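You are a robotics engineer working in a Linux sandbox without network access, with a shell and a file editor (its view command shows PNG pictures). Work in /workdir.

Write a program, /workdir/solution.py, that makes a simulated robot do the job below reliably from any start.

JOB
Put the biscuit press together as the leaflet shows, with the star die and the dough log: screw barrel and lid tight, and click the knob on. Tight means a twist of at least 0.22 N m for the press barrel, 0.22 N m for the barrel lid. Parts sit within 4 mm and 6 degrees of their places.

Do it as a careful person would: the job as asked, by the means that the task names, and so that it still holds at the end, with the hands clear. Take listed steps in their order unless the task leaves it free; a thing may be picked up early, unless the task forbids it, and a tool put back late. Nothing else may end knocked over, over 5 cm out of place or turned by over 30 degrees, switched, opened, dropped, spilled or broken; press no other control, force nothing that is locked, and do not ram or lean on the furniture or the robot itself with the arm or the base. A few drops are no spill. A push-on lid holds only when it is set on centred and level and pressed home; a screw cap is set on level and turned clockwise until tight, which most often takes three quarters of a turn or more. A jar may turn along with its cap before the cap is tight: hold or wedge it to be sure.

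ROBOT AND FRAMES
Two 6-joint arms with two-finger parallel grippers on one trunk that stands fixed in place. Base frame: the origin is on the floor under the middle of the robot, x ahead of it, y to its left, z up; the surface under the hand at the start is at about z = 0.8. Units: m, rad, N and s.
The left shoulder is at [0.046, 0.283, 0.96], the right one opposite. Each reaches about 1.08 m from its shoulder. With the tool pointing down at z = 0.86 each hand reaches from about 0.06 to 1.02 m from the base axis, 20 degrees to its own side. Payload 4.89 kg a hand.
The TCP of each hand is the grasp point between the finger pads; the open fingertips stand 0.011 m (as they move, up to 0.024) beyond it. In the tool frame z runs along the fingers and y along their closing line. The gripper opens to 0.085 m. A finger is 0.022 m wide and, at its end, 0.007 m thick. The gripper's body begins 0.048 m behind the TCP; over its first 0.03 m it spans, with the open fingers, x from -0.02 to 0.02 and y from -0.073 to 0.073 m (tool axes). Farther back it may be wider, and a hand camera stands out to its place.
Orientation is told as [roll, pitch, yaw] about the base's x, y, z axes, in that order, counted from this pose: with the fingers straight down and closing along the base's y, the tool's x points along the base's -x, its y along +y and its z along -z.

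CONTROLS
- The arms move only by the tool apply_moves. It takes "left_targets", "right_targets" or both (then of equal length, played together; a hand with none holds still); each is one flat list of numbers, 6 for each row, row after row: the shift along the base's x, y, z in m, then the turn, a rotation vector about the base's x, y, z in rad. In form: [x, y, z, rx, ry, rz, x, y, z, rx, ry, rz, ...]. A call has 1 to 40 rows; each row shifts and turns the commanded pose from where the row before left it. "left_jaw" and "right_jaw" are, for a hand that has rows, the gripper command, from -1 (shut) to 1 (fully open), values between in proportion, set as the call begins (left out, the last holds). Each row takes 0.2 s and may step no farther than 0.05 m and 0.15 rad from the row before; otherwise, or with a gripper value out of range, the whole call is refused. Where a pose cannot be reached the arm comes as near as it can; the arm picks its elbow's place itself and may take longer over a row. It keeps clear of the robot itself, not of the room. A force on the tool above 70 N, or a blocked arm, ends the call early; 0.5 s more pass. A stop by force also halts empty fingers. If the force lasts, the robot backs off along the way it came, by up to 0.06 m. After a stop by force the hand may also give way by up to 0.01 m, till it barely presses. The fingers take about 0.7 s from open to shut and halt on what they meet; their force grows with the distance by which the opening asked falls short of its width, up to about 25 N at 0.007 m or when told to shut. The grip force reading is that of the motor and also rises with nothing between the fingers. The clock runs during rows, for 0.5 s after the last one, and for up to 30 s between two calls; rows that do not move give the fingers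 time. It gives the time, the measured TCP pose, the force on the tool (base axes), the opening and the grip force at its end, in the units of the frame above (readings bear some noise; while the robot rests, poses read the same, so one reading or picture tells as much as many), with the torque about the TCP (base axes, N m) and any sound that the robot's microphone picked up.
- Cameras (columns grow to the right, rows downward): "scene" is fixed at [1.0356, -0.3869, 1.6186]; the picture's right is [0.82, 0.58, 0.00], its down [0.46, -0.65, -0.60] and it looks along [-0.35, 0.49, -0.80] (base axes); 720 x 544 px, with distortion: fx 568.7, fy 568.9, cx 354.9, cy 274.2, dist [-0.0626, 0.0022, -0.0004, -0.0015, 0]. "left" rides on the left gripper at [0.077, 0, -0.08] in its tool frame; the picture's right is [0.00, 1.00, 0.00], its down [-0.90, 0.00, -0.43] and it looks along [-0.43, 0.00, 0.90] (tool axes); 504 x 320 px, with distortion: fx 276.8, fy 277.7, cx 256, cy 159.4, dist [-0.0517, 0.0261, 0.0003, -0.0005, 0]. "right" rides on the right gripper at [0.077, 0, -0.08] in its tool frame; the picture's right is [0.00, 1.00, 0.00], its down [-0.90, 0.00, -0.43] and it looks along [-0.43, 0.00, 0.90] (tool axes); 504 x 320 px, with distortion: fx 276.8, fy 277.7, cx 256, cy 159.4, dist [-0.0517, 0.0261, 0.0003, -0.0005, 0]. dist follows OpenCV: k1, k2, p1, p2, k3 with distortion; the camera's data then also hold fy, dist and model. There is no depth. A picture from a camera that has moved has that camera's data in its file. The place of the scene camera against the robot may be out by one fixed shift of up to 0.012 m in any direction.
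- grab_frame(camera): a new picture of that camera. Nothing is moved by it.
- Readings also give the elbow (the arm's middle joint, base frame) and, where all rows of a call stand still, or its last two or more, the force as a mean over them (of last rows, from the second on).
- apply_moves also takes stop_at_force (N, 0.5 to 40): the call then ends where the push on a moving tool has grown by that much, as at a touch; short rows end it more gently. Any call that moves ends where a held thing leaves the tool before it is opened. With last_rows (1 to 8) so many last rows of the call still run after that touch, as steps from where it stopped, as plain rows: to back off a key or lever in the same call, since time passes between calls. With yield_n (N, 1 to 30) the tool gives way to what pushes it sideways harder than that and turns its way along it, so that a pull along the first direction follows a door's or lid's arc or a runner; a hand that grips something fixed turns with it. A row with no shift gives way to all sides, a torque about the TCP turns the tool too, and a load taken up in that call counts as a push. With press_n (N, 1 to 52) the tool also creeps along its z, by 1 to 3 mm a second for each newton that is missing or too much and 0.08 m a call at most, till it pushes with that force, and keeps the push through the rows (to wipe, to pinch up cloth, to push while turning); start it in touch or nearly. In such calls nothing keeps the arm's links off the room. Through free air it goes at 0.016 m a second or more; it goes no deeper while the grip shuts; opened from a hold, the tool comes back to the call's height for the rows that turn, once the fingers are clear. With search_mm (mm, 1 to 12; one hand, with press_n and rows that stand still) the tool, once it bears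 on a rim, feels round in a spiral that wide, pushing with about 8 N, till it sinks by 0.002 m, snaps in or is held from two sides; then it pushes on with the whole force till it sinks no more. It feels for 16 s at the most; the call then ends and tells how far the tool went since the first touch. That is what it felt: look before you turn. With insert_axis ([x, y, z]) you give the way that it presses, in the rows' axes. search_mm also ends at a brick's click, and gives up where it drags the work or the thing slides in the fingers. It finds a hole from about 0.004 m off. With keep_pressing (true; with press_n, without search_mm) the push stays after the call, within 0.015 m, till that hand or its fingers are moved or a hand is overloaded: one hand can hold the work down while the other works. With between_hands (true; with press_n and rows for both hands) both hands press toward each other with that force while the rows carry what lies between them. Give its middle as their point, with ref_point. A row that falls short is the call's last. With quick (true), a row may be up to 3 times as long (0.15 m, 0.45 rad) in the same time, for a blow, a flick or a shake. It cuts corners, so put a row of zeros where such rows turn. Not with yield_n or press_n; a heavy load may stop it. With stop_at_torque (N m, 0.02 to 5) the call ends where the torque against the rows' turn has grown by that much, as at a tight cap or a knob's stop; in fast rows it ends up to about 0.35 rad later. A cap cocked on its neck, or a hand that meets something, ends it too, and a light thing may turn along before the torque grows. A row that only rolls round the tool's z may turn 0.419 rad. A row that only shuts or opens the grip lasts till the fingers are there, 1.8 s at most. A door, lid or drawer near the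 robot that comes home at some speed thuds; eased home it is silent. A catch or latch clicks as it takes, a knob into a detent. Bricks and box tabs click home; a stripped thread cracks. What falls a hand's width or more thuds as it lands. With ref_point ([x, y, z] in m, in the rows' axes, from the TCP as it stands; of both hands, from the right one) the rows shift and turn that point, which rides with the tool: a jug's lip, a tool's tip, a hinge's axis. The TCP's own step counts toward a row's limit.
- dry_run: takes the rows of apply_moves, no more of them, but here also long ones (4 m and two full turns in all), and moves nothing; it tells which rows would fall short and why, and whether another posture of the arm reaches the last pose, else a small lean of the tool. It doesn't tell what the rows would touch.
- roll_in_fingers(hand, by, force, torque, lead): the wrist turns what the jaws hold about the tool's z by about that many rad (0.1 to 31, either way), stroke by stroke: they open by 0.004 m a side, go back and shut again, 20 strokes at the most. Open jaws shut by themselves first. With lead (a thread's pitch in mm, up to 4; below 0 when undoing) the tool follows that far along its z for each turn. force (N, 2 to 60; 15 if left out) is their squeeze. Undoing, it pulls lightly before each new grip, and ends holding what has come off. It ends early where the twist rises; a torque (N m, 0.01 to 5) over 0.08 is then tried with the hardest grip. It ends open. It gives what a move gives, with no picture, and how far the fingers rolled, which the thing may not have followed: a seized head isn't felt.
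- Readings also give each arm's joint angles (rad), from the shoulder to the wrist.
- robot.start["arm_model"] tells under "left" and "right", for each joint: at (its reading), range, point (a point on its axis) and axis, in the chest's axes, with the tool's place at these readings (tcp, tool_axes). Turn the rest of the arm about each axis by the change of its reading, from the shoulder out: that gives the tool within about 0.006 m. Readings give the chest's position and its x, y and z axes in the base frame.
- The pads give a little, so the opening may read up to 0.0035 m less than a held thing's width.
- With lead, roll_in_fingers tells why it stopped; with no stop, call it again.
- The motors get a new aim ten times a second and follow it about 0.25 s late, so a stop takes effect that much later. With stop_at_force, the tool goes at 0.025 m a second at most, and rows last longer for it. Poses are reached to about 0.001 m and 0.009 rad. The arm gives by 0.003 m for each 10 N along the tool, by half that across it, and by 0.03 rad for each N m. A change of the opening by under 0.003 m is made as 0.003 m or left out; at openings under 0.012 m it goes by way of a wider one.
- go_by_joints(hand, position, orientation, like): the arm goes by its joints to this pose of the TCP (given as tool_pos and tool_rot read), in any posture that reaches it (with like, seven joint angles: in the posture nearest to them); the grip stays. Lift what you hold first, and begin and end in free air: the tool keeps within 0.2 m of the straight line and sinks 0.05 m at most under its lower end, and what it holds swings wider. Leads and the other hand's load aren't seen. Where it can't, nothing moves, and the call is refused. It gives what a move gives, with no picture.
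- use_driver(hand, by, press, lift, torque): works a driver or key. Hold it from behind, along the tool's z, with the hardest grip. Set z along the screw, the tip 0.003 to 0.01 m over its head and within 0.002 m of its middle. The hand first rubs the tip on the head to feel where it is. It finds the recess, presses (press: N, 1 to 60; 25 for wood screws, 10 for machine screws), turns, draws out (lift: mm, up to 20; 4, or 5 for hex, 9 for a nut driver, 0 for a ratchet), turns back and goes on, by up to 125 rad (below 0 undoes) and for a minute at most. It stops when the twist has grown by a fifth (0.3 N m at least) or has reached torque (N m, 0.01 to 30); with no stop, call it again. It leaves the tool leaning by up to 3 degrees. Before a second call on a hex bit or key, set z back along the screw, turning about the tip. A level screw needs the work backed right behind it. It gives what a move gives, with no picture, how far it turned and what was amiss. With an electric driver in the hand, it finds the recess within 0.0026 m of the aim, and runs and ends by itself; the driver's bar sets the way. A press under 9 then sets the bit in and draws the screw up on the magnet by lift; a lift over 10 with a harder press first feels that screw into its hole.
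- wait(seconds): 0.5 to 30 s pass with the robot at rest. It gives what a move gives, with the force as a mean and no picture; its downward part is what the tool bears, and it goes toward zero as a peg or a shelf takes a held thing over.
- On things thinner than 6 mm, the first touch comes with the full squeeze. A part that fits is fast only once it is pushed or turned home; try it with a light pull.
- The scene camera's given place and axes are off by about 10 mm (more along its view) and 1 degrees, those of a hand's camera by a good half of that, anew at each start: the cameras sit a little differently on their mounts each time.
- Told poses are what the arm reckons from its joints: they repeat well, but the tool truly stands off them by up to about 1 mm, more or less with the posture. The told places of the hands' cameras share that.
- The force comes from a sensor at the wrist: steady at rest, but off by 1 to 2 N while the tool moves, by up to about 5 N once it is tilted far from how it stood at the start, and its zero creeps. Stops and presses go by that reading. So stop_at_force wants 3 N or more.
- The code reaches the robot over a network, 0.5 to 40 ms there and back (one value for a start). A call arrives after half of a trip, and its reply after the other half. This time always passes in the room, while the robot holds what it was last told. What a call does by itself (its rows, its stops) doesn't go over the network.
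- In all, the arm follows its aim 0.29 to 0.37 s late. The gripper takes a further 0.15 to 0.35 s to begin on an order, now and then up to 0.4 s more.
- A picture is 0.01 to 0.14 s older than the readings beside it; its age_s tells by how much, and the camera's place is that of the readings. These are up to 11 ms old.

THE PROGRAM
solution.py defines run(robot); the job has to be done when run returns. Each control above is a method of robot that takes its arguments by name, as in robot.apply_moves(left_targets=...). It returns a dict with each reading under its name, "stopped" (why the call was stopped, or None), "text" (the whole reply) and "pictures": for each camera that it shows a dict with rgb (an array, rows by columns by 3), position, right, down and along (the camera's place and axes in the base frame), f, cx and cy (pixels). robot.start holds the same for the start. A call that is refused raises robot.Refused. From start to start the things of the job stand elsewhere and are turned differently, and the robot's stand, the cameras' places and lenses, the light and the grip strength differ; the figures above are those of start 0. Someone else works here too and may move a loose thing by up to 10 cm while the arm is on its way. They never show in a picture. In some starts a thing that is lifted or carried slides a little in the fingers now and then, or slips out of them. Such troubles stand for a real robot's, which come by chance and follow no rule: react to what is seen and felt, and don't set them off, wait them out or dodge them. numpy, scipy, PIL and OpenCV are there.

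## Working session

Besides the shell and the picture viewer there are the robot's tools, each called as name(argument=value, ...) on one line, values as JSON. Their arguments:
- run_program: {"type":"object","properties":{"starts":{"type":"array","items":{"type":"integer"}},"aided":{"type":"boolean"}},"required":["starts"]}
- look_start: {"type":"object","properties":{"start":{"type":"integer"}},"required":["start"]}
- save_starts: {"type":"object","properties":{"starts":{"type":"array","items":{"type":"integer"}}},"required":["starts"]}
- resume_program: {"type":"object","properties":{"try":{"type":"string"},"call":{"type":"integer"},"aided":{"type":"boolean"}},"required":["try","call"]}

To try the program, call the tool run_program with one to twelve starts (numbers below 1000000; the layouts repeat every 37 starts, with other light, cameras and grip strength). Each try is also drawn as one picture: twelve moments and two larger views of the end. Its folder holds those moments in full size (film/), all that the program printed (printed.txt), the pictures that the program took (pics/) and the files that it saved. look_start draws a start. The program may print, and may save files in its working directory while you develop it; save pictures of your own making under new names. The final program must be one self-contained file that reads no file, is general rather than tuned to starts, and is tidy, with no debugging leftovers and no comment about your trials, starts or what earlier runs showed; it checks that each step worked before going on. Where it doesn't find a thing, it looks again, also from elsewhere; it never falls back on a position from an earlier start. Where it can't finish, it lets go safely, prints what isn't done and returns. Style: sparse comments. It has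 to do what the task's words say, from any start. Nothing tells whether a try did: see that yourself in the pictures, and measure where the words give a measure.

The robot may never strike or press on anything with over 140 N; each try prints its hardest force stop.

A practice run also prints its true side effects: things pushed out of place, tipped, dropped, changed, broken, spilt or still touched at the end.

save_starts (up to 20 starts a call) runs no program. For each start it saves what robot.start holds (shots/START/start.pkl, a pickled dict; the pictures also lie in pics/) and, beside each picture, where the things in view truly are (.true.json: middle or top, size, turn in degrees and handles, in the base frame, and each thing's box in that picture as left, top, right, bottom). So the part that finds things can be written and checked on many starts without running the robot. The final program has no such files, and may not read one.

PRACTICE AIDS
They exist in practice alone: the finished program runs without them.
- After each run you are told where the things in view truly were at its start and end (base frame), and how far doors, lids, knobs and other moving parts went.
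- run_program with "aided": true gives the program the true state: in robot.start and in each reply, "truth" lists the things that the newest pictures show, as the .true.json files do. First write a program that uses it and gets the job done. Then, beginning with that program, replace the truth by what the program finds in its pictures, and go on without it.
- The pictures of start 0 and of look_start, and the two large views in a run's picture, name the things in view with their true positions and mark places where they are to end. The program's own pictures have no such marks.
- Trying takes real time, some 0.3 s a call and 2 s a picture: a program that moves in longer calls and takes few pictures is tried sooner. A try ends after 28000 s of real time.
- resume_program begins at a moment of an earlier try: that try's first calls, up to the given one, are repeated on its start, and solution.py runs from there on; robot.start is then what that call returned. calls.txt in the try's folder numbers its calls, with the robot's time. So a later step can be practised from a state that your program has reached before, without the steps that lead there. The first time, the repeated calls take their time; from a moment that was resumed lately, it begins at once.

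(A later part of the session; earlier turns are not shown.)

View /workdir/view/a.jpg

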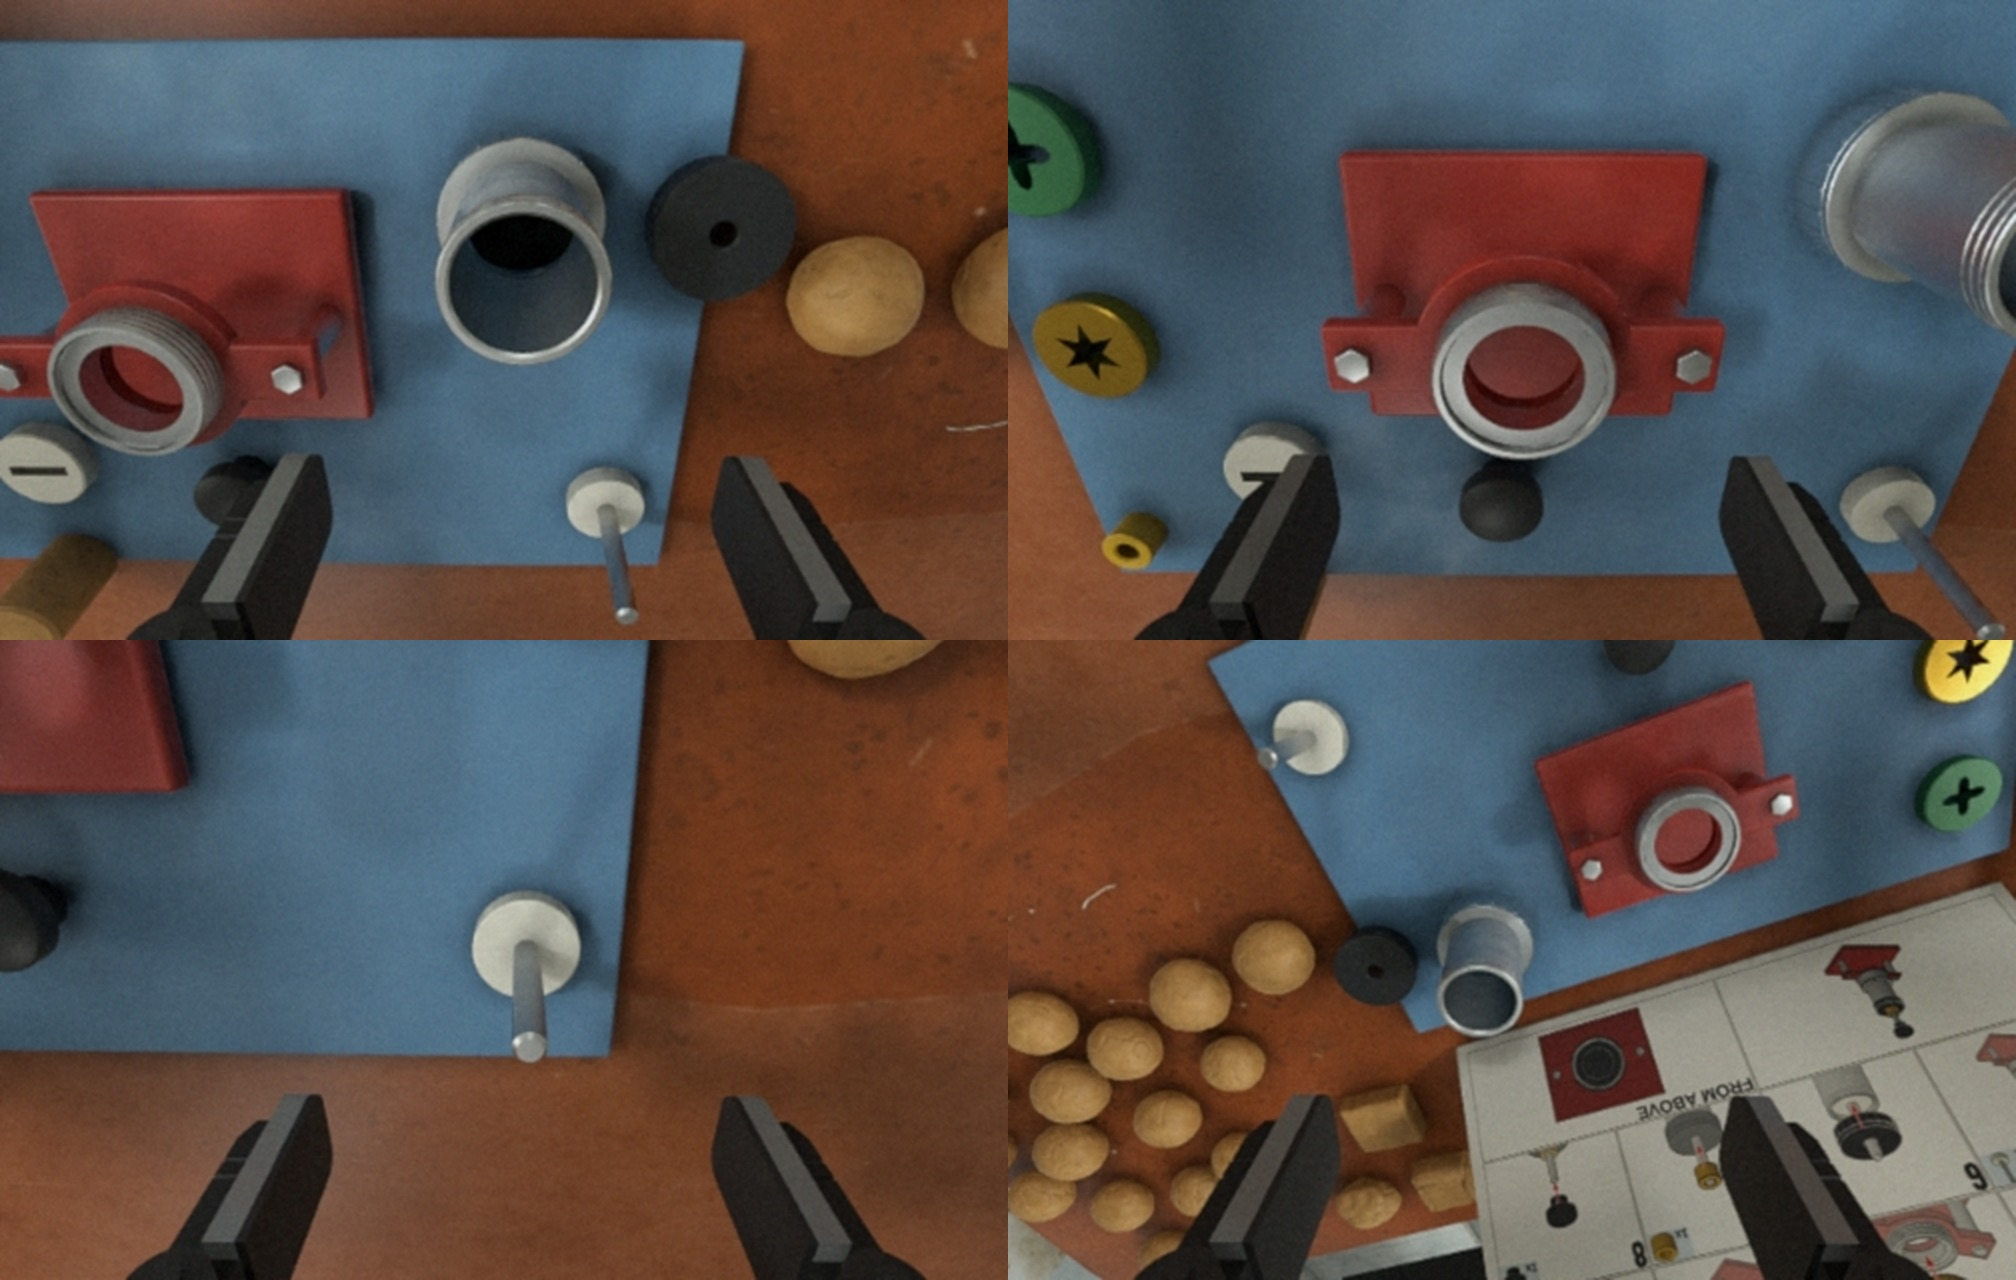

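```bash
cd /workdir; which gcc g++ cc clang; python3 -c "import numba" ; python3 -c "import torch"; python3 -c "import matplotlib; print('mpl')"; python3 -c "import sklearn"; cat > dev/lib.py <<'E'
import numpy as np, time, pickle
from scipy.spatial.transform import Rotation as Rot
R0=np.diag([-1.,1,-1])
def tip(g):
    y=0.037-(0.0854-g)/2
    return 0.011+np.sqrt(0.0575**2-y*y)-0.044
def jaw(g): return float(np.clip(g/0.085*2-1,-1,1))
class Bot:
    def __init__(s,robot):
        s.robot=robot; s.r=robot.start; s.truth={}; s.upd(robot.start); s.n=0
    def upd(s,r):
        for t in r.get('truth') or []: s.truth[t['name']]=t
        if 'left_tool_pos' in r: s.r=r
        return r
    def pose(s,h):
        r=s.r; return np.array(r[h+'_tool_pos']), Rot.from_euler('xyz',r[h+'_tool_rot']).as_matrix()@R0
    def show(s,h,tag=''):
        r=s.r
        extra=[l for l in r['text'].split('\n') if not l.startswith(('left_','right_','chest','time','left joints','right joints'))]
        print(tag,'t',r['time'],h,r[h+'_tool_pos'],r[h+'_tool_rot'],'F',r.get(h+'_mean force',r[h+'_ft_force']),'T',r[h+'_wrist_torque'],'gap',r[h+'_finger_gap'],r[h+'_gripper_force'],'stop',r['stopped'],extra)
    def rows(s,h,rows,tag='',g=None,**k):
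        if g is not None: k[h+'_jaw']=jaw(g)
        s.upd(s.robot.apply_moves(**{h+'_targets':[float(x) for x in np.ravel(rows)]},**k)); s.show(h,tag); return s.r
    def go(s,h,p,rpy=(0,0,0),step=.04,still=1,R=None,**k):
        p0,Ra=s.pose(h); Rb=Rot.from_euler('xyz',rpy).as_matrix()@R0 if R is None else R
        rv=Rot.from_matrix(Rb@Ra.T).as_rotvec(); d=np.array(p)-p0
        n=int(max(np.linalg.norm(d)/step,np.linalg.norm(rv)/.13))+1
        return s.rows(h,[np.r_[d,rv]/n]*n+[np.zeros(6)]*still,tag='go %s'%np.round(p,4),**k)
    def grip(s,h,g): return s.rows(h,[np.zeros(6)]*2,tag='grip',g=g)
    def pic(s,h,name=None):
        r=s.upd(s.robot.grab_frame(camera=h)); p=dict(r['pictures'][h]); p['cam']=h; p['read']={k:v for k,v in s.r.items() if k not in('pictures','truth')}; p['truth']=dict(s.truth)
        s.n+=1; pickle.dump(p,open('v%03d_%s.pkl'%(s.n,name or h),'wb')); return p
    def say(s,*names):
        for n in names:
            for k,t in s.truth.items():
                if n in k: print('   TRUE',k,t['centre'],t.get('yaw'),t.get('tilt'),t.get('foot_top_z'),{a:b for a,b in t.items() if a not in('name','centre','yaw','tilt','foot_top_z','size','box')})
E
cat > solution.py <<'E'
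import sys; sys.path.insert(0,'/workdir/dev')
from lib import *
def run(robot):
    b=Bot(robot); Z=np.zeros(6)
    b.go('left',[.7,.25,1.05],still=0)
    b.rows('left',[Z]); b.rows('left',[Z]*3)
    b.rows('left',[[0,.04,0,0,0,0]]*4); b.rows('left',[[0,-.04,0,0,0,0]]*4); b.rows('left',[Z]*3)
    b.rows('left',[[0,.001,0,0,0,0],Z,Z]);b.rows('left',[[0.0005,0,0,0,0,0],Z,Z])
    b.rows('left',[[0,.04,0,0,0,0]]*4+[Z]*2)
    b.go('left',[.66,.22,1.03],[-1.0,0,0]); b.go('left',[.66,.2,1.03],[-1.0,0,0])
    b.go('left',[.75,.3,1.1])
    # die
    h='right'
    b.go(h,[.685,-.16,.95],g=.062); b.pic(h)
    b.go(h,[.685,-.16,.88]); b.pic(h)
    z=.8135+tip(.046)
    b.go(h,[.685,-.16,z],step=.015); b.pic(h)
    b.grip(h,0); b.pic(h)
    b.go(h,[.685,-.16,.95]); b.pic(h); b.say('star')
    b.go(h,[.66,.02,.93]); b.pic(h); b.say('star')
    b.go(h,[.66,.02,.89],step=.003,stop_at_force=4); b.pic(h); b.say('star','stand')
    b.rows(h,[Z]*3)
    b.grip(h,.06); b.pic(h); b.say('star')
    b.go(h,[.66,.02,.96]); b.pic(h); b.say('star')
    # fingertip touch
    b.go(h,[.69,-.09,.96]); 
    for g in (.046,.012):
        b.go(h,[.69,-.09,.845],g=g); b.go(h,[.69,-.09,.825],step=.001,stop_at_force=3); b.rows(h,[Z]*3); print(tip(g)+.812)
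    b.go(h,[.69,-.09,.96])
E
```

```text
which: no gcc in (/usr/local/sbin:/usr/local/bin:/usr/sbin:/usr/bin:/sbin:/bin)
which: no g++ in (/usr/local/sbin:/usr/local/bin:/usr/sbin:/usr/bin:/sbin:/bin)
which: no cc in (/usr/local/sbin:/usr/local/bin:/usr/sbin:/usr/bin:/sbin:/bin)
which: no clang in (/usr/local/sbin:/usr/local/bin:/usr/sbin:/usr/bin:/sbin:/bin)
Traceback (most recent call last):
  File "<string>", line 1, in <module>
    import numba
ModuleNotFoundError: No module named 'numba'
Traceback (most recent call last):
  File "<string>", line 1, in <module>
    import torch
ModuleNotFoundError: No module named 'torch'
Traceback (most recent call last):
  File "<string>", line 1, in <module>
    import matplotlib; print('mpl')
    ^^^^^^^^^^^^^^^^^
ModuleNotFoundError: No module named 'matplotlib'
Traceback (most recent call last):
  File "<string>", line 1, in <module>
    import sklearn
ModuleNotFoundError: No module named 'sklearn'
```

run_program(starts=[0], aided=true)

```text
start 0: the program ran to its end; ended at 54 s after 39 calls; force stops 0; side effects: none; picture: runs/005_start0/film.png
truly, at the start (base frame, m): biscuit press stand middle [0.66, 0.02, 0.849], turned 90.0 degrees; star die middle [0.685, -0.16, 0.818], turned 90.0 degrees; chilled dough log middle [0.825, -0.104, 0.837], turned -128.0 degrees; press piston middle [0.773, 0.202, 0.849], turned -105.0 degrees; stop collar middle [0.796, -0.176, 0.82], turned 1.0 degrees; press barrel middle [0.615, 0.155, 0.856], turned 90.0 degrees; barrel lid middle [0.621, 0.237, 0.82], turned -97.0 degrees; press knob middle [0.758, 0.011, 0.826], turned 26.0 degrees; flower die middle [0.605, -0.16, 0.818], turned 90.0 degrees; ribbon die middle [0.75, -0.095, 0.818], turned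 90.0 degrees; weighing scale middle [0.512, -0.4, 0.858], turned -90.0 degrees; press leaflet middle [0.425, 0.01, 0.933], turned 90.0 degrees; dough ball middle [0.653, 0.305, 0.82]; small blue board middle [0.69, 0.02, 0.806], turned 90.0 degrees; dough ball middle [0.647, 0.383, 0.82]; dough block middle [0.475, 0.309, 0.811]
truly, at the end (base frame, m): biscuit press stand middle [0.66, 0.02, 0.849], turned 90.0 degrees; star die middle [0.66, 0.02, 0.89], turned 90.0 degrees; chilled dough log middle [0.825, -0.104, 0.837], turned -128.0 degrees; press piston middle [0.773, 0.202, 0.849], turned -105.0 degrees; stop collar middle [0.796, -0.176, 0.82], turned 1.0 degrees; press barrel middle [0.615, 0.155, 0.856], turned 90.0 degrees; barrel lid middle [0.621, 0.237, 0.82], turned -97.0 degrees; press knob middle [0.758, 0.011, 0.826], turned 26.0 degrees; ribbon die middle [0.75, -0.095, 0.818], turned 90.0 degrees; flower die middle [0.605, -0.16, 0.818], turned 90.0 degrees; small blue board middle [0.69, 0.02, 0.806], turned 90.0 degrees; press leaflet middle [0.425, 0.01, 0.933], turned 90.0 degrees; dough ball middle [0.653, 0.305, 0.82]; dough ball middle [0.647, 0.383, 0.82]; dough ball middle [0.578, 0.393, 0.817]; dough ball middle [0.622, 0.465, 0.819]
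r die [0.66, 0.02, 0.891] 90.0 0 [0.884, 0.897] {}
   TRUE biscuit press stand [0.66, 0.02, 0.849] 90.0 0 [0.812, 0.887] {}
 t 35.1 right [0.66, 0.0207, 0.908] [0.0, -0.004, 0.0] F [0.21, 0.64, 0.27] T [-0.1, 0.01, -0.01] gap 0.046 25.0 stop None []
grip t 36.6 right [0.66, 0.0207, 0.9081] [0.0, -0.004, 0.0] F [0.15, 0.54, 0.2] T [-0.05, 0.0, 0.0] gap 0.06 0.1 stop None []
   TRUE star die [0.66, 0.02, 0.89] 90.0 0 [0.884, 0.896] {}
go [0.66 0.02 0.96] t 38.0 right [0.66, 0.0195, 0.9598] [0.003, 0.007, 0.0] F [-0.3, 0.1, -0.7] T [-0.01, -0.05, 0.0] gap 0.06 0.1 stop None []
   TRUE star die [0.66, 0.02, 0.89] 90.0 0 [0.884, 0.896] {}
go [ 0.69 -0.09  0.96] t 39.5 right [0.6906, -0.0897, 0.9601] [-0.003, 0.002, 0.0] F [-0.5, 0.1, -0.1] T [-0.01, -0.09, -0.01] gap 0.06 0.1 stop None []
go [ 0.69  -0.09   0.845] t 41.1 right [0.6894, -0.0905, 0.8449] [0.002, -0.005, 0.0] F [-0.1, 0.6, 0.3] T [-0.09, 0.01, 0.0] gap 0.046 0.1 stop None []
go [ 0.69  -0.09   0.825] t 44.6 right [0.6896, -0.0905, 0.833] [0.0, -0.005, 0.0] F [0.6, 0.3, 1.2] T [-0.03, 0.04, 0.02] gap 0.0464 0.2 stop stopped in row 15 (right hand): the force on the tool changed by as much as was asked; the commanded pose now lies on the row's line, as far along as the tool got ["stopped in row 15 (right hand): the force on the tool changed by as much as was asked; the commanded pose now lies on the row's line, as far along as the tool got"]
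 t 46.0 right [0.6896, -0.0905, 0.833] [0.002, -0.007, 0.0] F [0.53, 0.15, 0.99] T [-0.01, 0.05, 0.02] gap 0.0464 0.0 stop None []
0.8338357547590987
go [ 0.69  -0.09   0.845] t 47.8 right [0.6901, -0.0893, 0.8447] [-0.004, 0.0, 0.0] F [-0.4, 0.2, -0.4] T [-0.03, -0.04, -0.02] gap 0.0124 0.1 stop None []
go [ 0.69  -0.09   0.825] t 50.6 right [0.6898, -0.0893, 0.8357] [-0.004, 0.0, 0.0] F [0.0, 0.2, 0.7] T [-0.02, -0.01, 0.0] gap 0.0124 0.0 stop stopped in row 12 (right hand): the force on the tool changed by as much as was asked; the commanded pose now lies on the row's line, as far along as the tool got ["stopped in row 12 (right hand): the force on the tool changed by as much as was asked; the commanded pose now lies on the row's line, as far along as the tool got"]
 t 52.0 right [0.6898, -0.0893, 0.8357] [-0.004, 0.0, 0.0] F [0.26, 0.29, 0.43] T [-0.05, 0.03, 0.0] gap 0.0124 0.1 stop None []
0.8364992173859784
go [ 0.69 -0.09  0.96] t 53.7 right [0.6898, -0.0898, 0.9599] [0.005, 0.002, 0.0] F [0.4, 0.6, 0.1] T [-0.07, 0.03, -0.02] gap 0.0124 0.1 stop None []
```

```bash
cd /workdir; head -24 runs/005_start0/printed.txt | cut -c1-230; python3 - <<'E'
from PIL import Image
import pickle,glob
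fs=sorted(glob.glob('runs/005_start0/v*.pkl'))
M=Image.new('RGB',(504*3,320*3))
for i,n in enumerate(fs):
    M.paste(Image.fromarray(pickle.load(open(n,'rb'))['rgb']),(504*(i%3),320*(i//3)))
M.save('view/a.jpg',quality=92)
E
```

```text
go [0.7  0.25 1.05] t 1.6 left [0.6997, 0.2499, 1.0499] [-0.002, 0.002, 0.0] F [0.0, -0.1, 0.6] T [0.01, -0.02, -0.01] gap 0.0852 0.0 stop None []
 t 2.5 left [0.6997, 0.25, 1.0496] [-0.002, -0.002, 0.0] F [-0.41, -0.29, 0.72] T [0.04, -0.06, -0.02] gap 0.0852 0.1 stop None []
 t 3.8 left [0.6997, 0.25, 1.0496] [-0.002, -0.002, 0.0] F [-0.44, -0.29, 0.74] T [0.03, -0.06, -0.02] gap 0.0852 0.0 stop None []
 t 6.3 left [0.7003, 0.4103, 1.0495] [-0.002, -0.002, 0.002] F [-0.1, -0.7, 0.5] T [0.08, -0.01, -0.01] gap 0.0852 0.0 stop None []
 t 8.7 left [0.6995, 0.2499, 1.0493] [-0.002, -0.002, 0.0] F [-0.3, -0.3, -0.1] T [0.03, -0.05, 0.0] gap 0.0852 0.0 stop None []
 t 10.1 left [0.6995, 0.2499, 1.0494] [-0.002, -0.002, 0.0] F [-0.36, -0.11, 0.25] T [0.0, -0.02, 0.01] gap 0.0852 0.0 stop None []
 t 11.4 left [0.6998, 0.2512, 1.0494] [-0.002, -0.002, 0.0] F [-0.5, 0.03, -0.04] T [0.0, -0.09, -0.01] gap 0.0852 0.1 stop None []
 t 12.7 left [0.6998, 0.2511, 1.0494] [-0.002, -0.002, 0.0] F [-0.5, -0.03, -0.04] T [0.01, -0.08, 0.0] gap 0.0852 0.0 stop None []
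 t 14.6 left [0.7005, 0.4115, 1.0497] [-0.002, -0.002, 0.002] F [-0.24, 0.01, 0.4] T [0.07, 0.0, 0.0] gap 0.0852 0.1 stop None []
go [0.66 0.22 1.03] t 17.1 left [0.6593, 0.22, 1.03] [-0.997, -0.002, -0.005] F [0.0, 1.9, -0.9] T [-0.26, 0.0, 0.07] gap 0.0852 0.0 stop None []
go [0.66 0.2  1.03] t 18.2 left [0.6603, 0.2002, 1.0299] [-1.004, 0.007, 0.004] F [-0.6, 1.8, -1.6] T [-0.36, -0.05, 0.13] gap 0.0852 0.0 stop None []
go [0.75 0.3  1.1 ] t 20.8 left [0.7503, 0.3, 1.1006] [0.002, 0.0, -0.004] F [-0.5, -0.5, -0.3] T [0.06, -0.07, -0.01] gap 0.0852 0.0 stop None []
go [ 0.685 -0.16   0.95 ] t 22.5 right [0.6848, -0.1599, 0.9496] [0.0, 0.002, 0.0] F [-0.2, 0.5, -0.1] T [-0.08, -0.05, 0.0] gap 0.062 0.0 stop None []
go [ 0.685 -0.16   0.88 ] t 23.8 right [0.685, -0.1599, 0.88] [0.0, 0.002, 0.0] F [-0.1, 0.1, -0.2] T [-0.02, -0.01, 0.0] gap 0.062 0.1 stop None []
go [ 0.685  -0.16    0.8353] t 25.4 right [0.6851, -0.1598, 0.8356] [0.0, 0.0, 0.0] F [0.2, 0.0, 0.1] T [0.02, 0.01, 0.0] gap 0.062 0.0 stop None []
grip t 27.6 right [0.6851, -0.1598, 0.8357] [0.0, 0.0, 0.0] F [-0.01, -0.05, 0.2] T [0.02, -0.02, 0.0] gap 0.046 24.1 stop None []
go [ 0.685 -0.16   0.95 ] t 29.2 right [0.6848, -0.1609, 0.95] [0.0, -0.002, 0.0] F [0.5, 0.3, -1.6] T [-0.04, 0.06, -0.02] gap 0.046 24.6 stop None []
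   TRUE star die [0.685, -0.161, 0.932] 90.0 0 [0.926, 0.938] {}
go [0.66 0.02 0.93] t 31.1 right [0.6596, 0.0207, 0.929] [0.0, -0.002, 0.0] F [0.1, -0.2, -1.7] T [0.02, -0.01, -0.01] gap 0.046 24.0 stop None []
   TRUE star die [0.66, 0.02, 0.912] 90.0 0 [0.906, 0.918] {}
go [0.66 0.02 0.89] t 33.8 right [0.66, 0.0207, 0.908] [0.0, -0.004, 0.0] F [0.4, 0.6, 0.5] T [-0.11, 0.02, -0.01] gap 0.046 24.2 stop stopped in row 10 (right hand): the force on the tool changed by as much as was asked; the comm
   TRUE star die [0.66, 0.02, 0.891] 90.0 0 [0.884, 0.897] {}
   TRUE biscuit press stand [0.66, 0.02, 0.849] 90.0 0 [0.812, 0.887] {}
 t 35.1 right [0.66, 0.0207, 0.908] [0.0, -0.004, 0.0] F [0.21, 0.64, 0.27] T [-0.1, 0.01, -0.01] gap 0.046 25.0 stop None []
```

View /workdir/view/a.jpg

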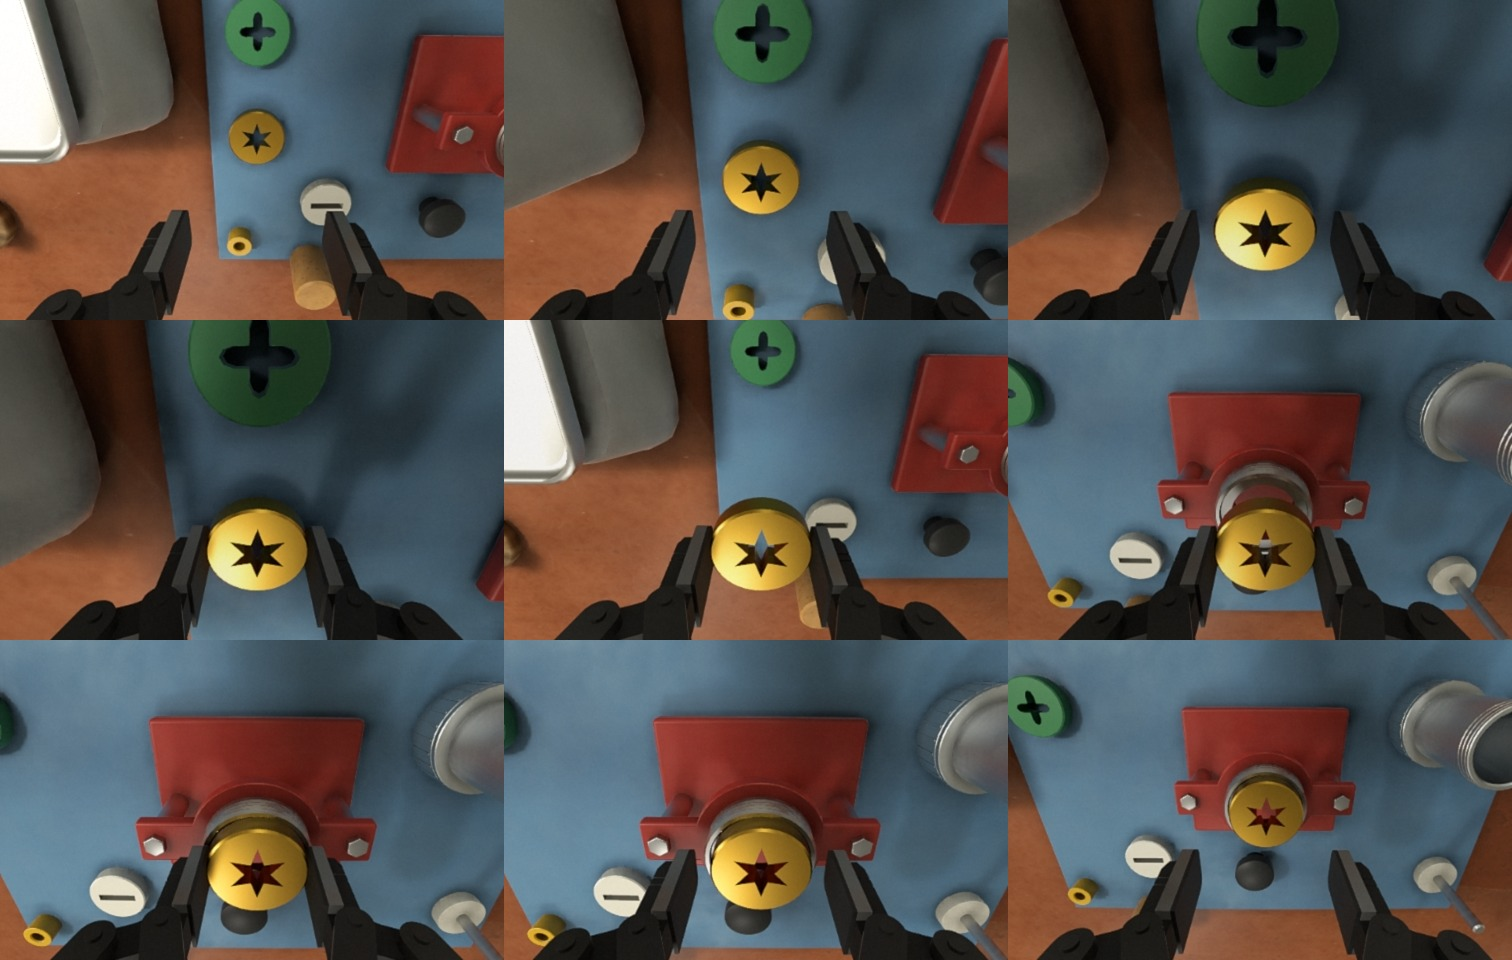

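```bash
cd /workdir; python3 - <<'E'
s=open('dev/lib.py').read()
s=s.replace("s.robot=robot; s.r=robot.start;","import sys; sys.stdout=open('log.txt','w',buffering=1); s.robot=robot; s.r=robot.start;")
s=s.replace("'stop',r['stopped'],extra)","extra)")
open('dev/lib.py','w').write(s)
E
cat > solution.py <<'E'
import sys; sys.path.insert(0,'/workdir/dev')
from lib import *
def run(robot):
    b=Bot(robot); Z=np.zeros(6)
    S=np.array([.66,.02,0]); up=lambda z:S+[0,0,z]
    h='right'
    b.go(h,[.685,-.16,.95],g=.062)
    b.go(h,[.685,-.16,.8135+tip(.046)],step=.025)
    b.grip(h,0)
    b.go(h,[.685,-.16,.95]); b.go(h,[.66,.02,.93]); b.go(h,[.66,.02,.89],step=.003,stop_at_force=4)
    b.grip(h,.06); b.go(h,[.66,.02,.99])
    # side viewer: yaw 90 puts the camera at -y
    Rv=Rot.from_euler('z',np.pi/2).as_matrix()@Rot.from_euler('y',-0.85).as_matrix()@R0
    b.go(h,[.70,-.1,1.05],[0,0,np.pi/2],g=.085)
    b.go(h,[.66,-.07,.99],R=Rv); b.pic(h)
    b.go(h,[.66,-.11,1.02],R=Rv)
    h='left'
    b.go(h,[.615,.155,1.0],[0,0,-.3],g=.075); b.go(h,[.615,.155,.89],[0,0,-.3]); b.grip(h,0); b.pic(h)
    b.go(h,[.615,.155,1.0],[0,0,-.3]); b.go(h,up(1.0),[0,0,-np.pi/2]); b.pic(h); b.pic('right'); b.say('barrel')
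    b.go(h,up(.98),[0,0,-np.pi/2])
    b.go(h,up(.93),[0,0,-np.pi/2],step=.003,stop_at_force=5); b.pic('right'); b.say('barrel','stand')
    b.rows(h,[Z]*3,press_n=8)
    b.upd(robot.roll_in_fingers(hand=h,by=3.0,force=25,torque=.35,lead=3)); b.show(h,'roll'); b.pic('right'); b.say('barrel','stand')
    b.upd(robot.roll_in_fingers(hand=h,by=9.0,force=25,torque=.35,lead=3)); b.show(h,'roll'); b.pic('right'); b.say('barrel','stand')
    b.grip(h,.08); b.pic(h)
E
```

```text
(no output)
```

run_program(starts=[0], aided=true)

```text
start 0: the program ran to its end; ended at 100 s after 30 calls; force stops 0; side effects: none; picture: runs/006_start0/film.png
truly, at the start (base frame, m): biscuit press stand middle [0.66, 0.02, 0.849], turned 90.0 degrees; star die middle [0.685, -0.16, 0.818], turned 90.0 degrees; chilled dough log middle [0.825, -0.104, 0.837], turned -128.0 degrees; press piston middle [0.773, 0.202, 0.849], turned -105.0 degrees; stop collar middle [0.796, -0.176, 0.82], turned 1.0 degrees; press barrel middle [0.615, 0.155, 0.856], turned 90.0 degrees; barrel lid middle [0.621, 0.237, 0.82], turned -97.0 degrees; press knob middle [0.758, 0.011, 0.826], turned 26.0 degrees; flower die middle [0.605, -0.16, 0.818], turned 90.0 degrees; ribbon die middle [0.75, -0.095, 0.818], turned 90.0 degrees; weighing scale middle [0.512, -0.4, 0.858], turned -90.0 degrees; press leaflet middle [0.425, 0.01, 0.933], turned 90.0 degrees; dough ball middle [0.653, 0.305, 0.82]; small blue board middle [0.69, 0.02, 0.806], turned 90.0 degrees; dough ball middle [0.647, 0.383, 0.82]; dough block middle [0.475, 0.309, 0.811]
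truly, at the end (base frame, m): biscuit press stand middle [0.66, 0.02, 0.849], turned 90.0 degrees; chilled dough log middle [0.825, -0.104, 0.837], turned -128.0 degrees; press piston middle [0.773, 0.202, 0.849], turned -105.0 degrees; stop collar middle [0.796, -0.176, 0.82], turned 1.0 degrees; press barrel middle [0.66, 0.02, 0.918], turned 51.0 degrees; barrel lid middle [0.621, 0.237, 0.82], turned -97.0 degrees; press knob middle [0.758, 0.011, 0.826], turned 26.0 degrees; small blue board middle [0.69, 0.02, 0.806], turned 90.0 degrees; ribbon die middle [0.75, -0.095, 0.818], turned 90.0 degrees; flower die middle [0.605, -0.16, 0.818], turned 90.0 degrees; press leaflet middle [0.425, 0.01, 0.933], turned 90.0 degrees; dough ball middle [0.653, 0.305, 0.82]; weighing scale middle [0.512, -0.4, 0.858], turned -90.0 degrees; dough block middle [0.475, 0.309, 0.811]; dough ball middle [0.647, 0.383, 0.82]; dough ball middle [0.578, 0.393, 0.817]
```

```bash
cd /workdir; cat > dev/sheet.py <<'E'
import sys,glob,pickle
from PIL import Image
d=sys.argv[1] if sys.argv[1]!='last' else sorted(glob.glob('/workdir/runs/*'))[-1]
pat=sys.argv[2] if len(sys.argv)>2 else '*'
sc=float(sys.argv[3]) if len(sys.argv)>3 else 1
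fs=sorted(glob.glob(d+'/v'+pat+'.pkl')); w,h=int(504*sc),int(320*sc); c=max(1,int(1600/w))
M=Image.new('RGB',(w*c,h*((len(fs)+c-1)//c)))
for i,n in enumerate(fs):
    M.paste(Image.fromarray(pickle.load(open(n,'rb'))['rgb']).resize((w,h),Image.LANCZOS),(w*(i%c),h*(i//c)))
M.save('/workdir/view/a.jpg',quality=90)
E
d=$(ls -d runs/* | tail -1); echo $d; tail -n +9 $d/log.txt | cut -c1-420; python3 dev/sheet.py last
```

```text
runs/006_start0
go [ 0.7  -0.1   1.05] t 18.5 right [0.7011, -0.1007, 1.0495] [-0.002, 0.001, 1.567] F [-0.3, 1.1, 0.3] T [-0.17, -0.05, 0.0] gap 0.0852 0.0 []
go [ 0.66 -0.07  0.99] t 20.8 right [0.6596, -0.0702, 0.9904] [-0.005, -0.845, 1.576] F [1.5, -2.0, -1.3] T [0.24, 0.1, 0.14] gap 0.0852 0.0 []
go [ 0.66 -0.11  1.02] t 22.2 right [0.6595, -0.1098, 1.0196] [0.004, -0.854, 1.567] F [1.6, -2.0, -1.7] T [0.27, 0.13, 0.13] gap 0.0852 0.1 []
go [0.615 0.155 1.   ] t 24.1 left [0.6149, 0.1551, 0.9999] [0.002, 0.003, -0.302] F [0.1, -0.2, 0.3] T [0.01, 0.01, -0.01] gap 0.0752 0.0 []
go [0.615 0.155 0.89 ] t 25.6 left [0.6153, 0.1555, 0.8902] [0.002, 0.003, -0.302] F [-0.5, -0.2, 0.5] T [0.03, -0.06, -0.01] gap 0.0752 0.1 []
grip t 28.0 left [0.6153, 0.1554, 0.8902] [-0.002, -0.002, -0.297] F [-0.5, -0.01, 0.42] T [0.01, -0.08, -0.01] gap 0.0488 24.7 []
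go [0.615 0.155 1.   ] t 29.6 left [0.6146, 0.1551, 1.0004] [-0.002, 0.0, -0.297] F [-0.1, -0.1, -1.4] T [-0.01, -0.02, -0.01] gap 0.0488 24.6 []
go [0.66 0.02 1.  ] t 32.5 left [0.6601, 0.0198, 1.0002] [0.002, -0.003, -1.576] F [0.3, -0.1, -1.5] T [0.01, 0.06, 0.0] gap 0.0488 24.5 []
   TRUE press barrel [0.66, 0.02, 0.966] 17.0 0 [0.922, 1.01] {}
   TRUE barrel lid [0.621, 0.237, 0.82] -97.0 0 [0.812, 0.829] {}
go [0.66 0.02 0.98] t 33.7 left [0.6602, 0.0202, 0.9793] [0.002, 0.007, -1.571] F [0.0, 0.0, -1.4] T [-0.01, 0.01, 0.0] gap 0.0488 24.6 []
go [0.66 0.02 0.93] t 36.3 left [0.66, 0.02, 0.9582] [0.002, 0.003, -1.569] F [0.2, -0.2, 1.0] T [0.01, 0.05, 0.03] gap 0.0488 24.3 ["stopped in row 10 (left hand): the force on the tool changed by as much as was asked; the commanded pose now lies on the row's line, as far along as the tool got"]
   TRUE press barrel [0.66, 0.02, 0.924] 17.0 0 [0.88, 0.968] {}
   TRUE barrel lid [0.621, 0.237, 0.82] -97.0 0 [0.812, 0.829] {}
   TRUE biscuit press stand [0.66, 0.02, 0.849] 90.0 0 [0.812, 0.887] {}
 t 37.6 left [0.66, 0.0199, 0.9581] [0.002, 0.003, -1.569] F [-0.32, 0.09, 5.16] T [0.05, 0.1, 0.0] gap 0.0488 25.3 []
roll t 55.5 left [0.6599, 0.0201, 0.958] [0.003, 0.001, -2.47] F [-0.01, -0.46, 0.61] T [0.08, 0.01, -0.01] gap 0.0728 0.1 ['fingers rolled: 3.002', 'strokes: 2']
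   TRUE press barrel [0.66, 0.02, 0.923] -154.0 0 [0.879, 0.967] {}
   TRUE barrel lid [0.621, 0.237, 0.82] -97.0 0 [0.812, 0.829] {}
   TRUE biscuit press stand [0.66, 0.02, 0.849] 90.0 0 [0.812, 0.887] {}
roll t 98.1 left [0.6601, 0.0202, 0.9546] [0.0, -0.002, -2.04] F [-0.31, -0.49, 0.81] T [0.07, -0.05, 0.0] gap 0.0728 0.1 ['fingers rolled: 9.006', 'strokes: 4']
   TRUE press barrel [0.66, 0.02, 0.918] 51.0 0 [0.874, 0.963] {}
   TRUE barrel lid [0.621, 0.237, 0.82] -97.0 0 [0.812, 0.829] {}
   TRUE biscuit press stand [0.66, 0.02, 0.849] 90.0 0 [0.812, 0.887] {}
grip t 99.6 left [0.6601, 0.0202, 0.9546] [0.0, -0.002, -2.04] F [-0.39, -0.49, 0.89] T [0.06, -0.05, 0.0] gap 0.0808 0.1 []
```

View /workdir/view/a.jpg

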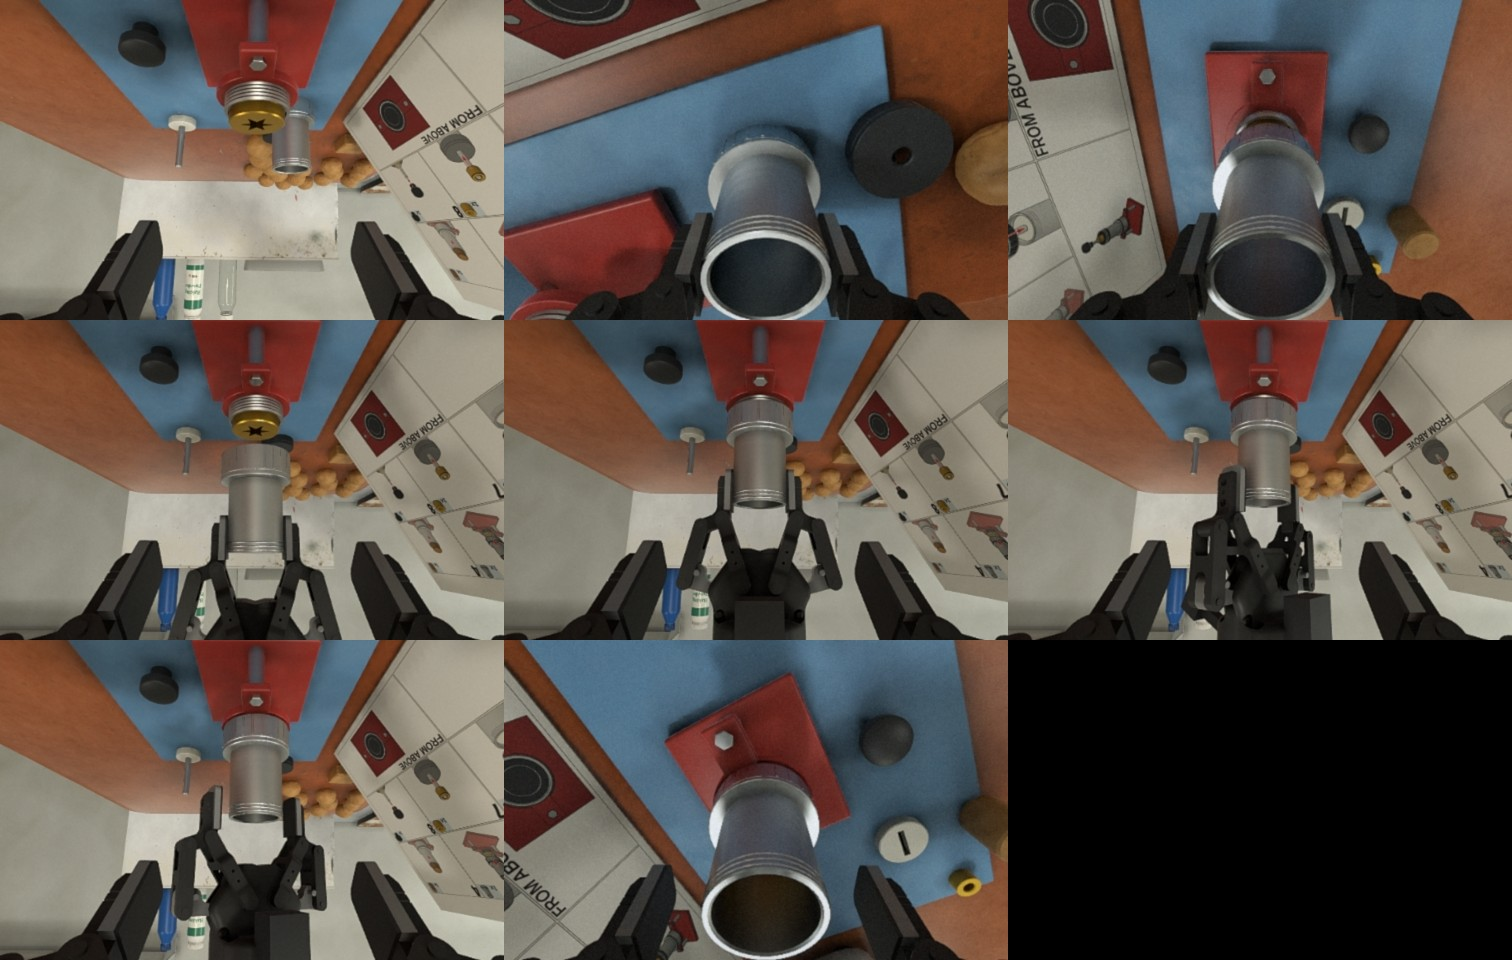

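```bash
cd /workdir; cat > solution.py <<'E'
import sys; sys.path.insert(0,'/workdir/dev')
from lib import *
def run(robot):
    b=Bot(robot); Z=np.zeros(6)
    b.upd(robot.wait(seconds=.5))
    S=np.array([.66,.02,0]); up=lambda z:S+[0,0,z]
    h='left'
    b.go('right',[.66,-.25,1.1],[0,0,np.pi/2])
    b.go(h,up(.954),[0,0,.5]); b.grip(h,0)
    for i in range(8):
        r=b.rows(h,[[0,0,0,0,0,-.1]]*4,press_n=15,stop_at_torque=.35); b.say('press barrel','stand')
        if r['stopped']: break
    b.rows(h,[Z]*3); b.rows(h,[[0,0,0,0,0,-.01]]*2+[Z]*2); b.say('press barrel','stand'); b.rows(h,[[0,0,0,0,0,-.01]]*2+[Z]*2); b.say('press barrel','stand')
    b.grip(h,.07); p,R=b.pose(h); b.go(h,up(1.03),R=R); b.pic(h); b.go(h,[.7,.25,1.05])
    # log
    h='right'
    b.go(h,[.825,-.104,.95],g=.06); b.go(h,[.825,-.104,.862-.018+tip(.039)],step=.025); b.grip(h,0); b.pic(h)
    b.go(h,[.825,-.104,1.04]); b.go(h,up(1.03)); b.pic(h); b.say('log')
    b.go(h,up(.98),step=.004,stop_at_force=4); b.pic(h); b.say('log'); b.grip(h,.055); b.go(h,up(1.04)); b.pic(h); b.say('log')
    Rv=Rot.from_euler('z',np.pi/2).as_matrix()@Rot.from_euler('y',-0.85).as_matrix()@R0
    b.go(h,[.70,-.15,1.1],[0,0,np.pi/2],g=.085); b.go(h,[.66,-.10,1.06],R=Rv)
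    h='left'
    b.go(h,[.773,.202,.98],g=.04); b.go(h,[.773,.202,.887-.025+tip(.01)],step=.025); b.grip(h,0); b.pic(h)
    b.go(h,[.773,.202,1.06]); b.go(h,up(1.06),[0,0,-np.pi/2]); b.pic(h); b.pic('right'); b.say('piston')
    b.go(h,up(1.0),[0,0,-np.pi/2],step=.004,stop_at_force=4); b.pic('right'); b.say('piston'); b.grip(h,.03); b.go(h,up(1.07),[0,0,-np.pi/2]); b.pic(h); b.say('piston')
    # lid
    b.go(h,[.621,.237,1.07],[0,0,np.pi/2],g=.072); b.go(h,[.621,.237,.815+tip(.058)],[0,0,np.pi/2],step=.025); b.grip(h,0); b.pic(h)
    b.go(h,[.621,.237,1.06],[0,0,np.pi/2]); b.go(h,up(1.06)+[0,.05,0],[0,0,0]); b.go(h,up(1.06),[0,0,-np.pi/2]); b.pic(h); b.pic('right'); b.say('lid')
    b.go(h,up(.96),[0,0,-np.pi/2],step=.004,stop_at_force=4); b.pic('right'); b.pic(h); b.say('lid','piston')
E
```

```text
(no output)
```

resume_program(try="runs/006_start0", call=30, aided=true)

```text
start 0: the program ran to its end; ended at 185 s after 55 calls; force stops 0; side effects: bp dough broken; picture: runs/007_start0/film.png
truly, at the start (base frame, m): biscuit press stand middle [0.66, 0.02, 0.849], turned 90.0 degrees; star die middle [0.685, -0.16, 0.818], turned 90.0 degrees; chilled dough log middle [0.825, -0.104, 0.837], turned -128.0 degrees; press piston middle [0.773, 0.202, 0.849], turned -105.0 degrees; stop collar middle [0.796, -0.176, 0.82], turned 1.0 degrees; press barrel middle [0.615, 0.155, 0.856], turned 90.0 degrees; barrel lid middle [0.621, 0.237, 0.82], turned -97.0 degrees; press knob middle [0.758, 0.011, 0.826], turned 26.0 degrees; flower die middle [0.605, -0.16, 0.818], turned 90.0 degrees; ribbon die middle [0.75, -0.095, 0.818], turned 90.0 degrees; weighing scale middle [0.512, -0.4, 0.858], turned -90.0 degrees; press leaflet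 middle [0.425, 0.01, 0.933], turned 90.0 degrees; dough ball middle [0.653, 0.305, 0.82]; small blue board middle [0.69, 0.02, 0.806], turned 90.0 degrees; dough ball middle [0.647, 0.383, 0.82]; dough block middle [0.475, 0.309, 0.811]
truly, at the end (base frame, m): biscuit press stand middle [0.66, 0.02, 0.849], turned 90.0 degrees; press piston middle [0.66, 0.02, 0.982], turned 165.0 degrees; stop collar middle [0.796, -0.176, 0.82], turned 1.0 degrees; press barrel middle [0.66, 0.02, 0.918], turned 21.0 degrees; barrel lid middle [0.621, 0.237, 0.82], turned -97.0 degrees; press knob middle [0.758, 0.011, 0.826], turned 26.0 degrees; small blue board middle [0.69, 0.02, 0.806], turned 90.0 degrees; flower die middle [0.605, -0.16, 0.818], turned 90.0 degrees; ribbon die middle [0.75, -0.095, 0.818], turned 90.0 degrees; press leaflet middle [0.425, 0.01, 0.933], turned 90.0 degrees; dough ball middle [0.653, 0.305, 0.82]; weighing scale middle [0.512, -0.4, 0.858], turned -90.0 degrees; dough block middle [0.475, 0.309, 0.811]; dough ball middle [0.647, 0.383, 0.82]; dough ball middle [0.578, 0.393, 0.817]
```

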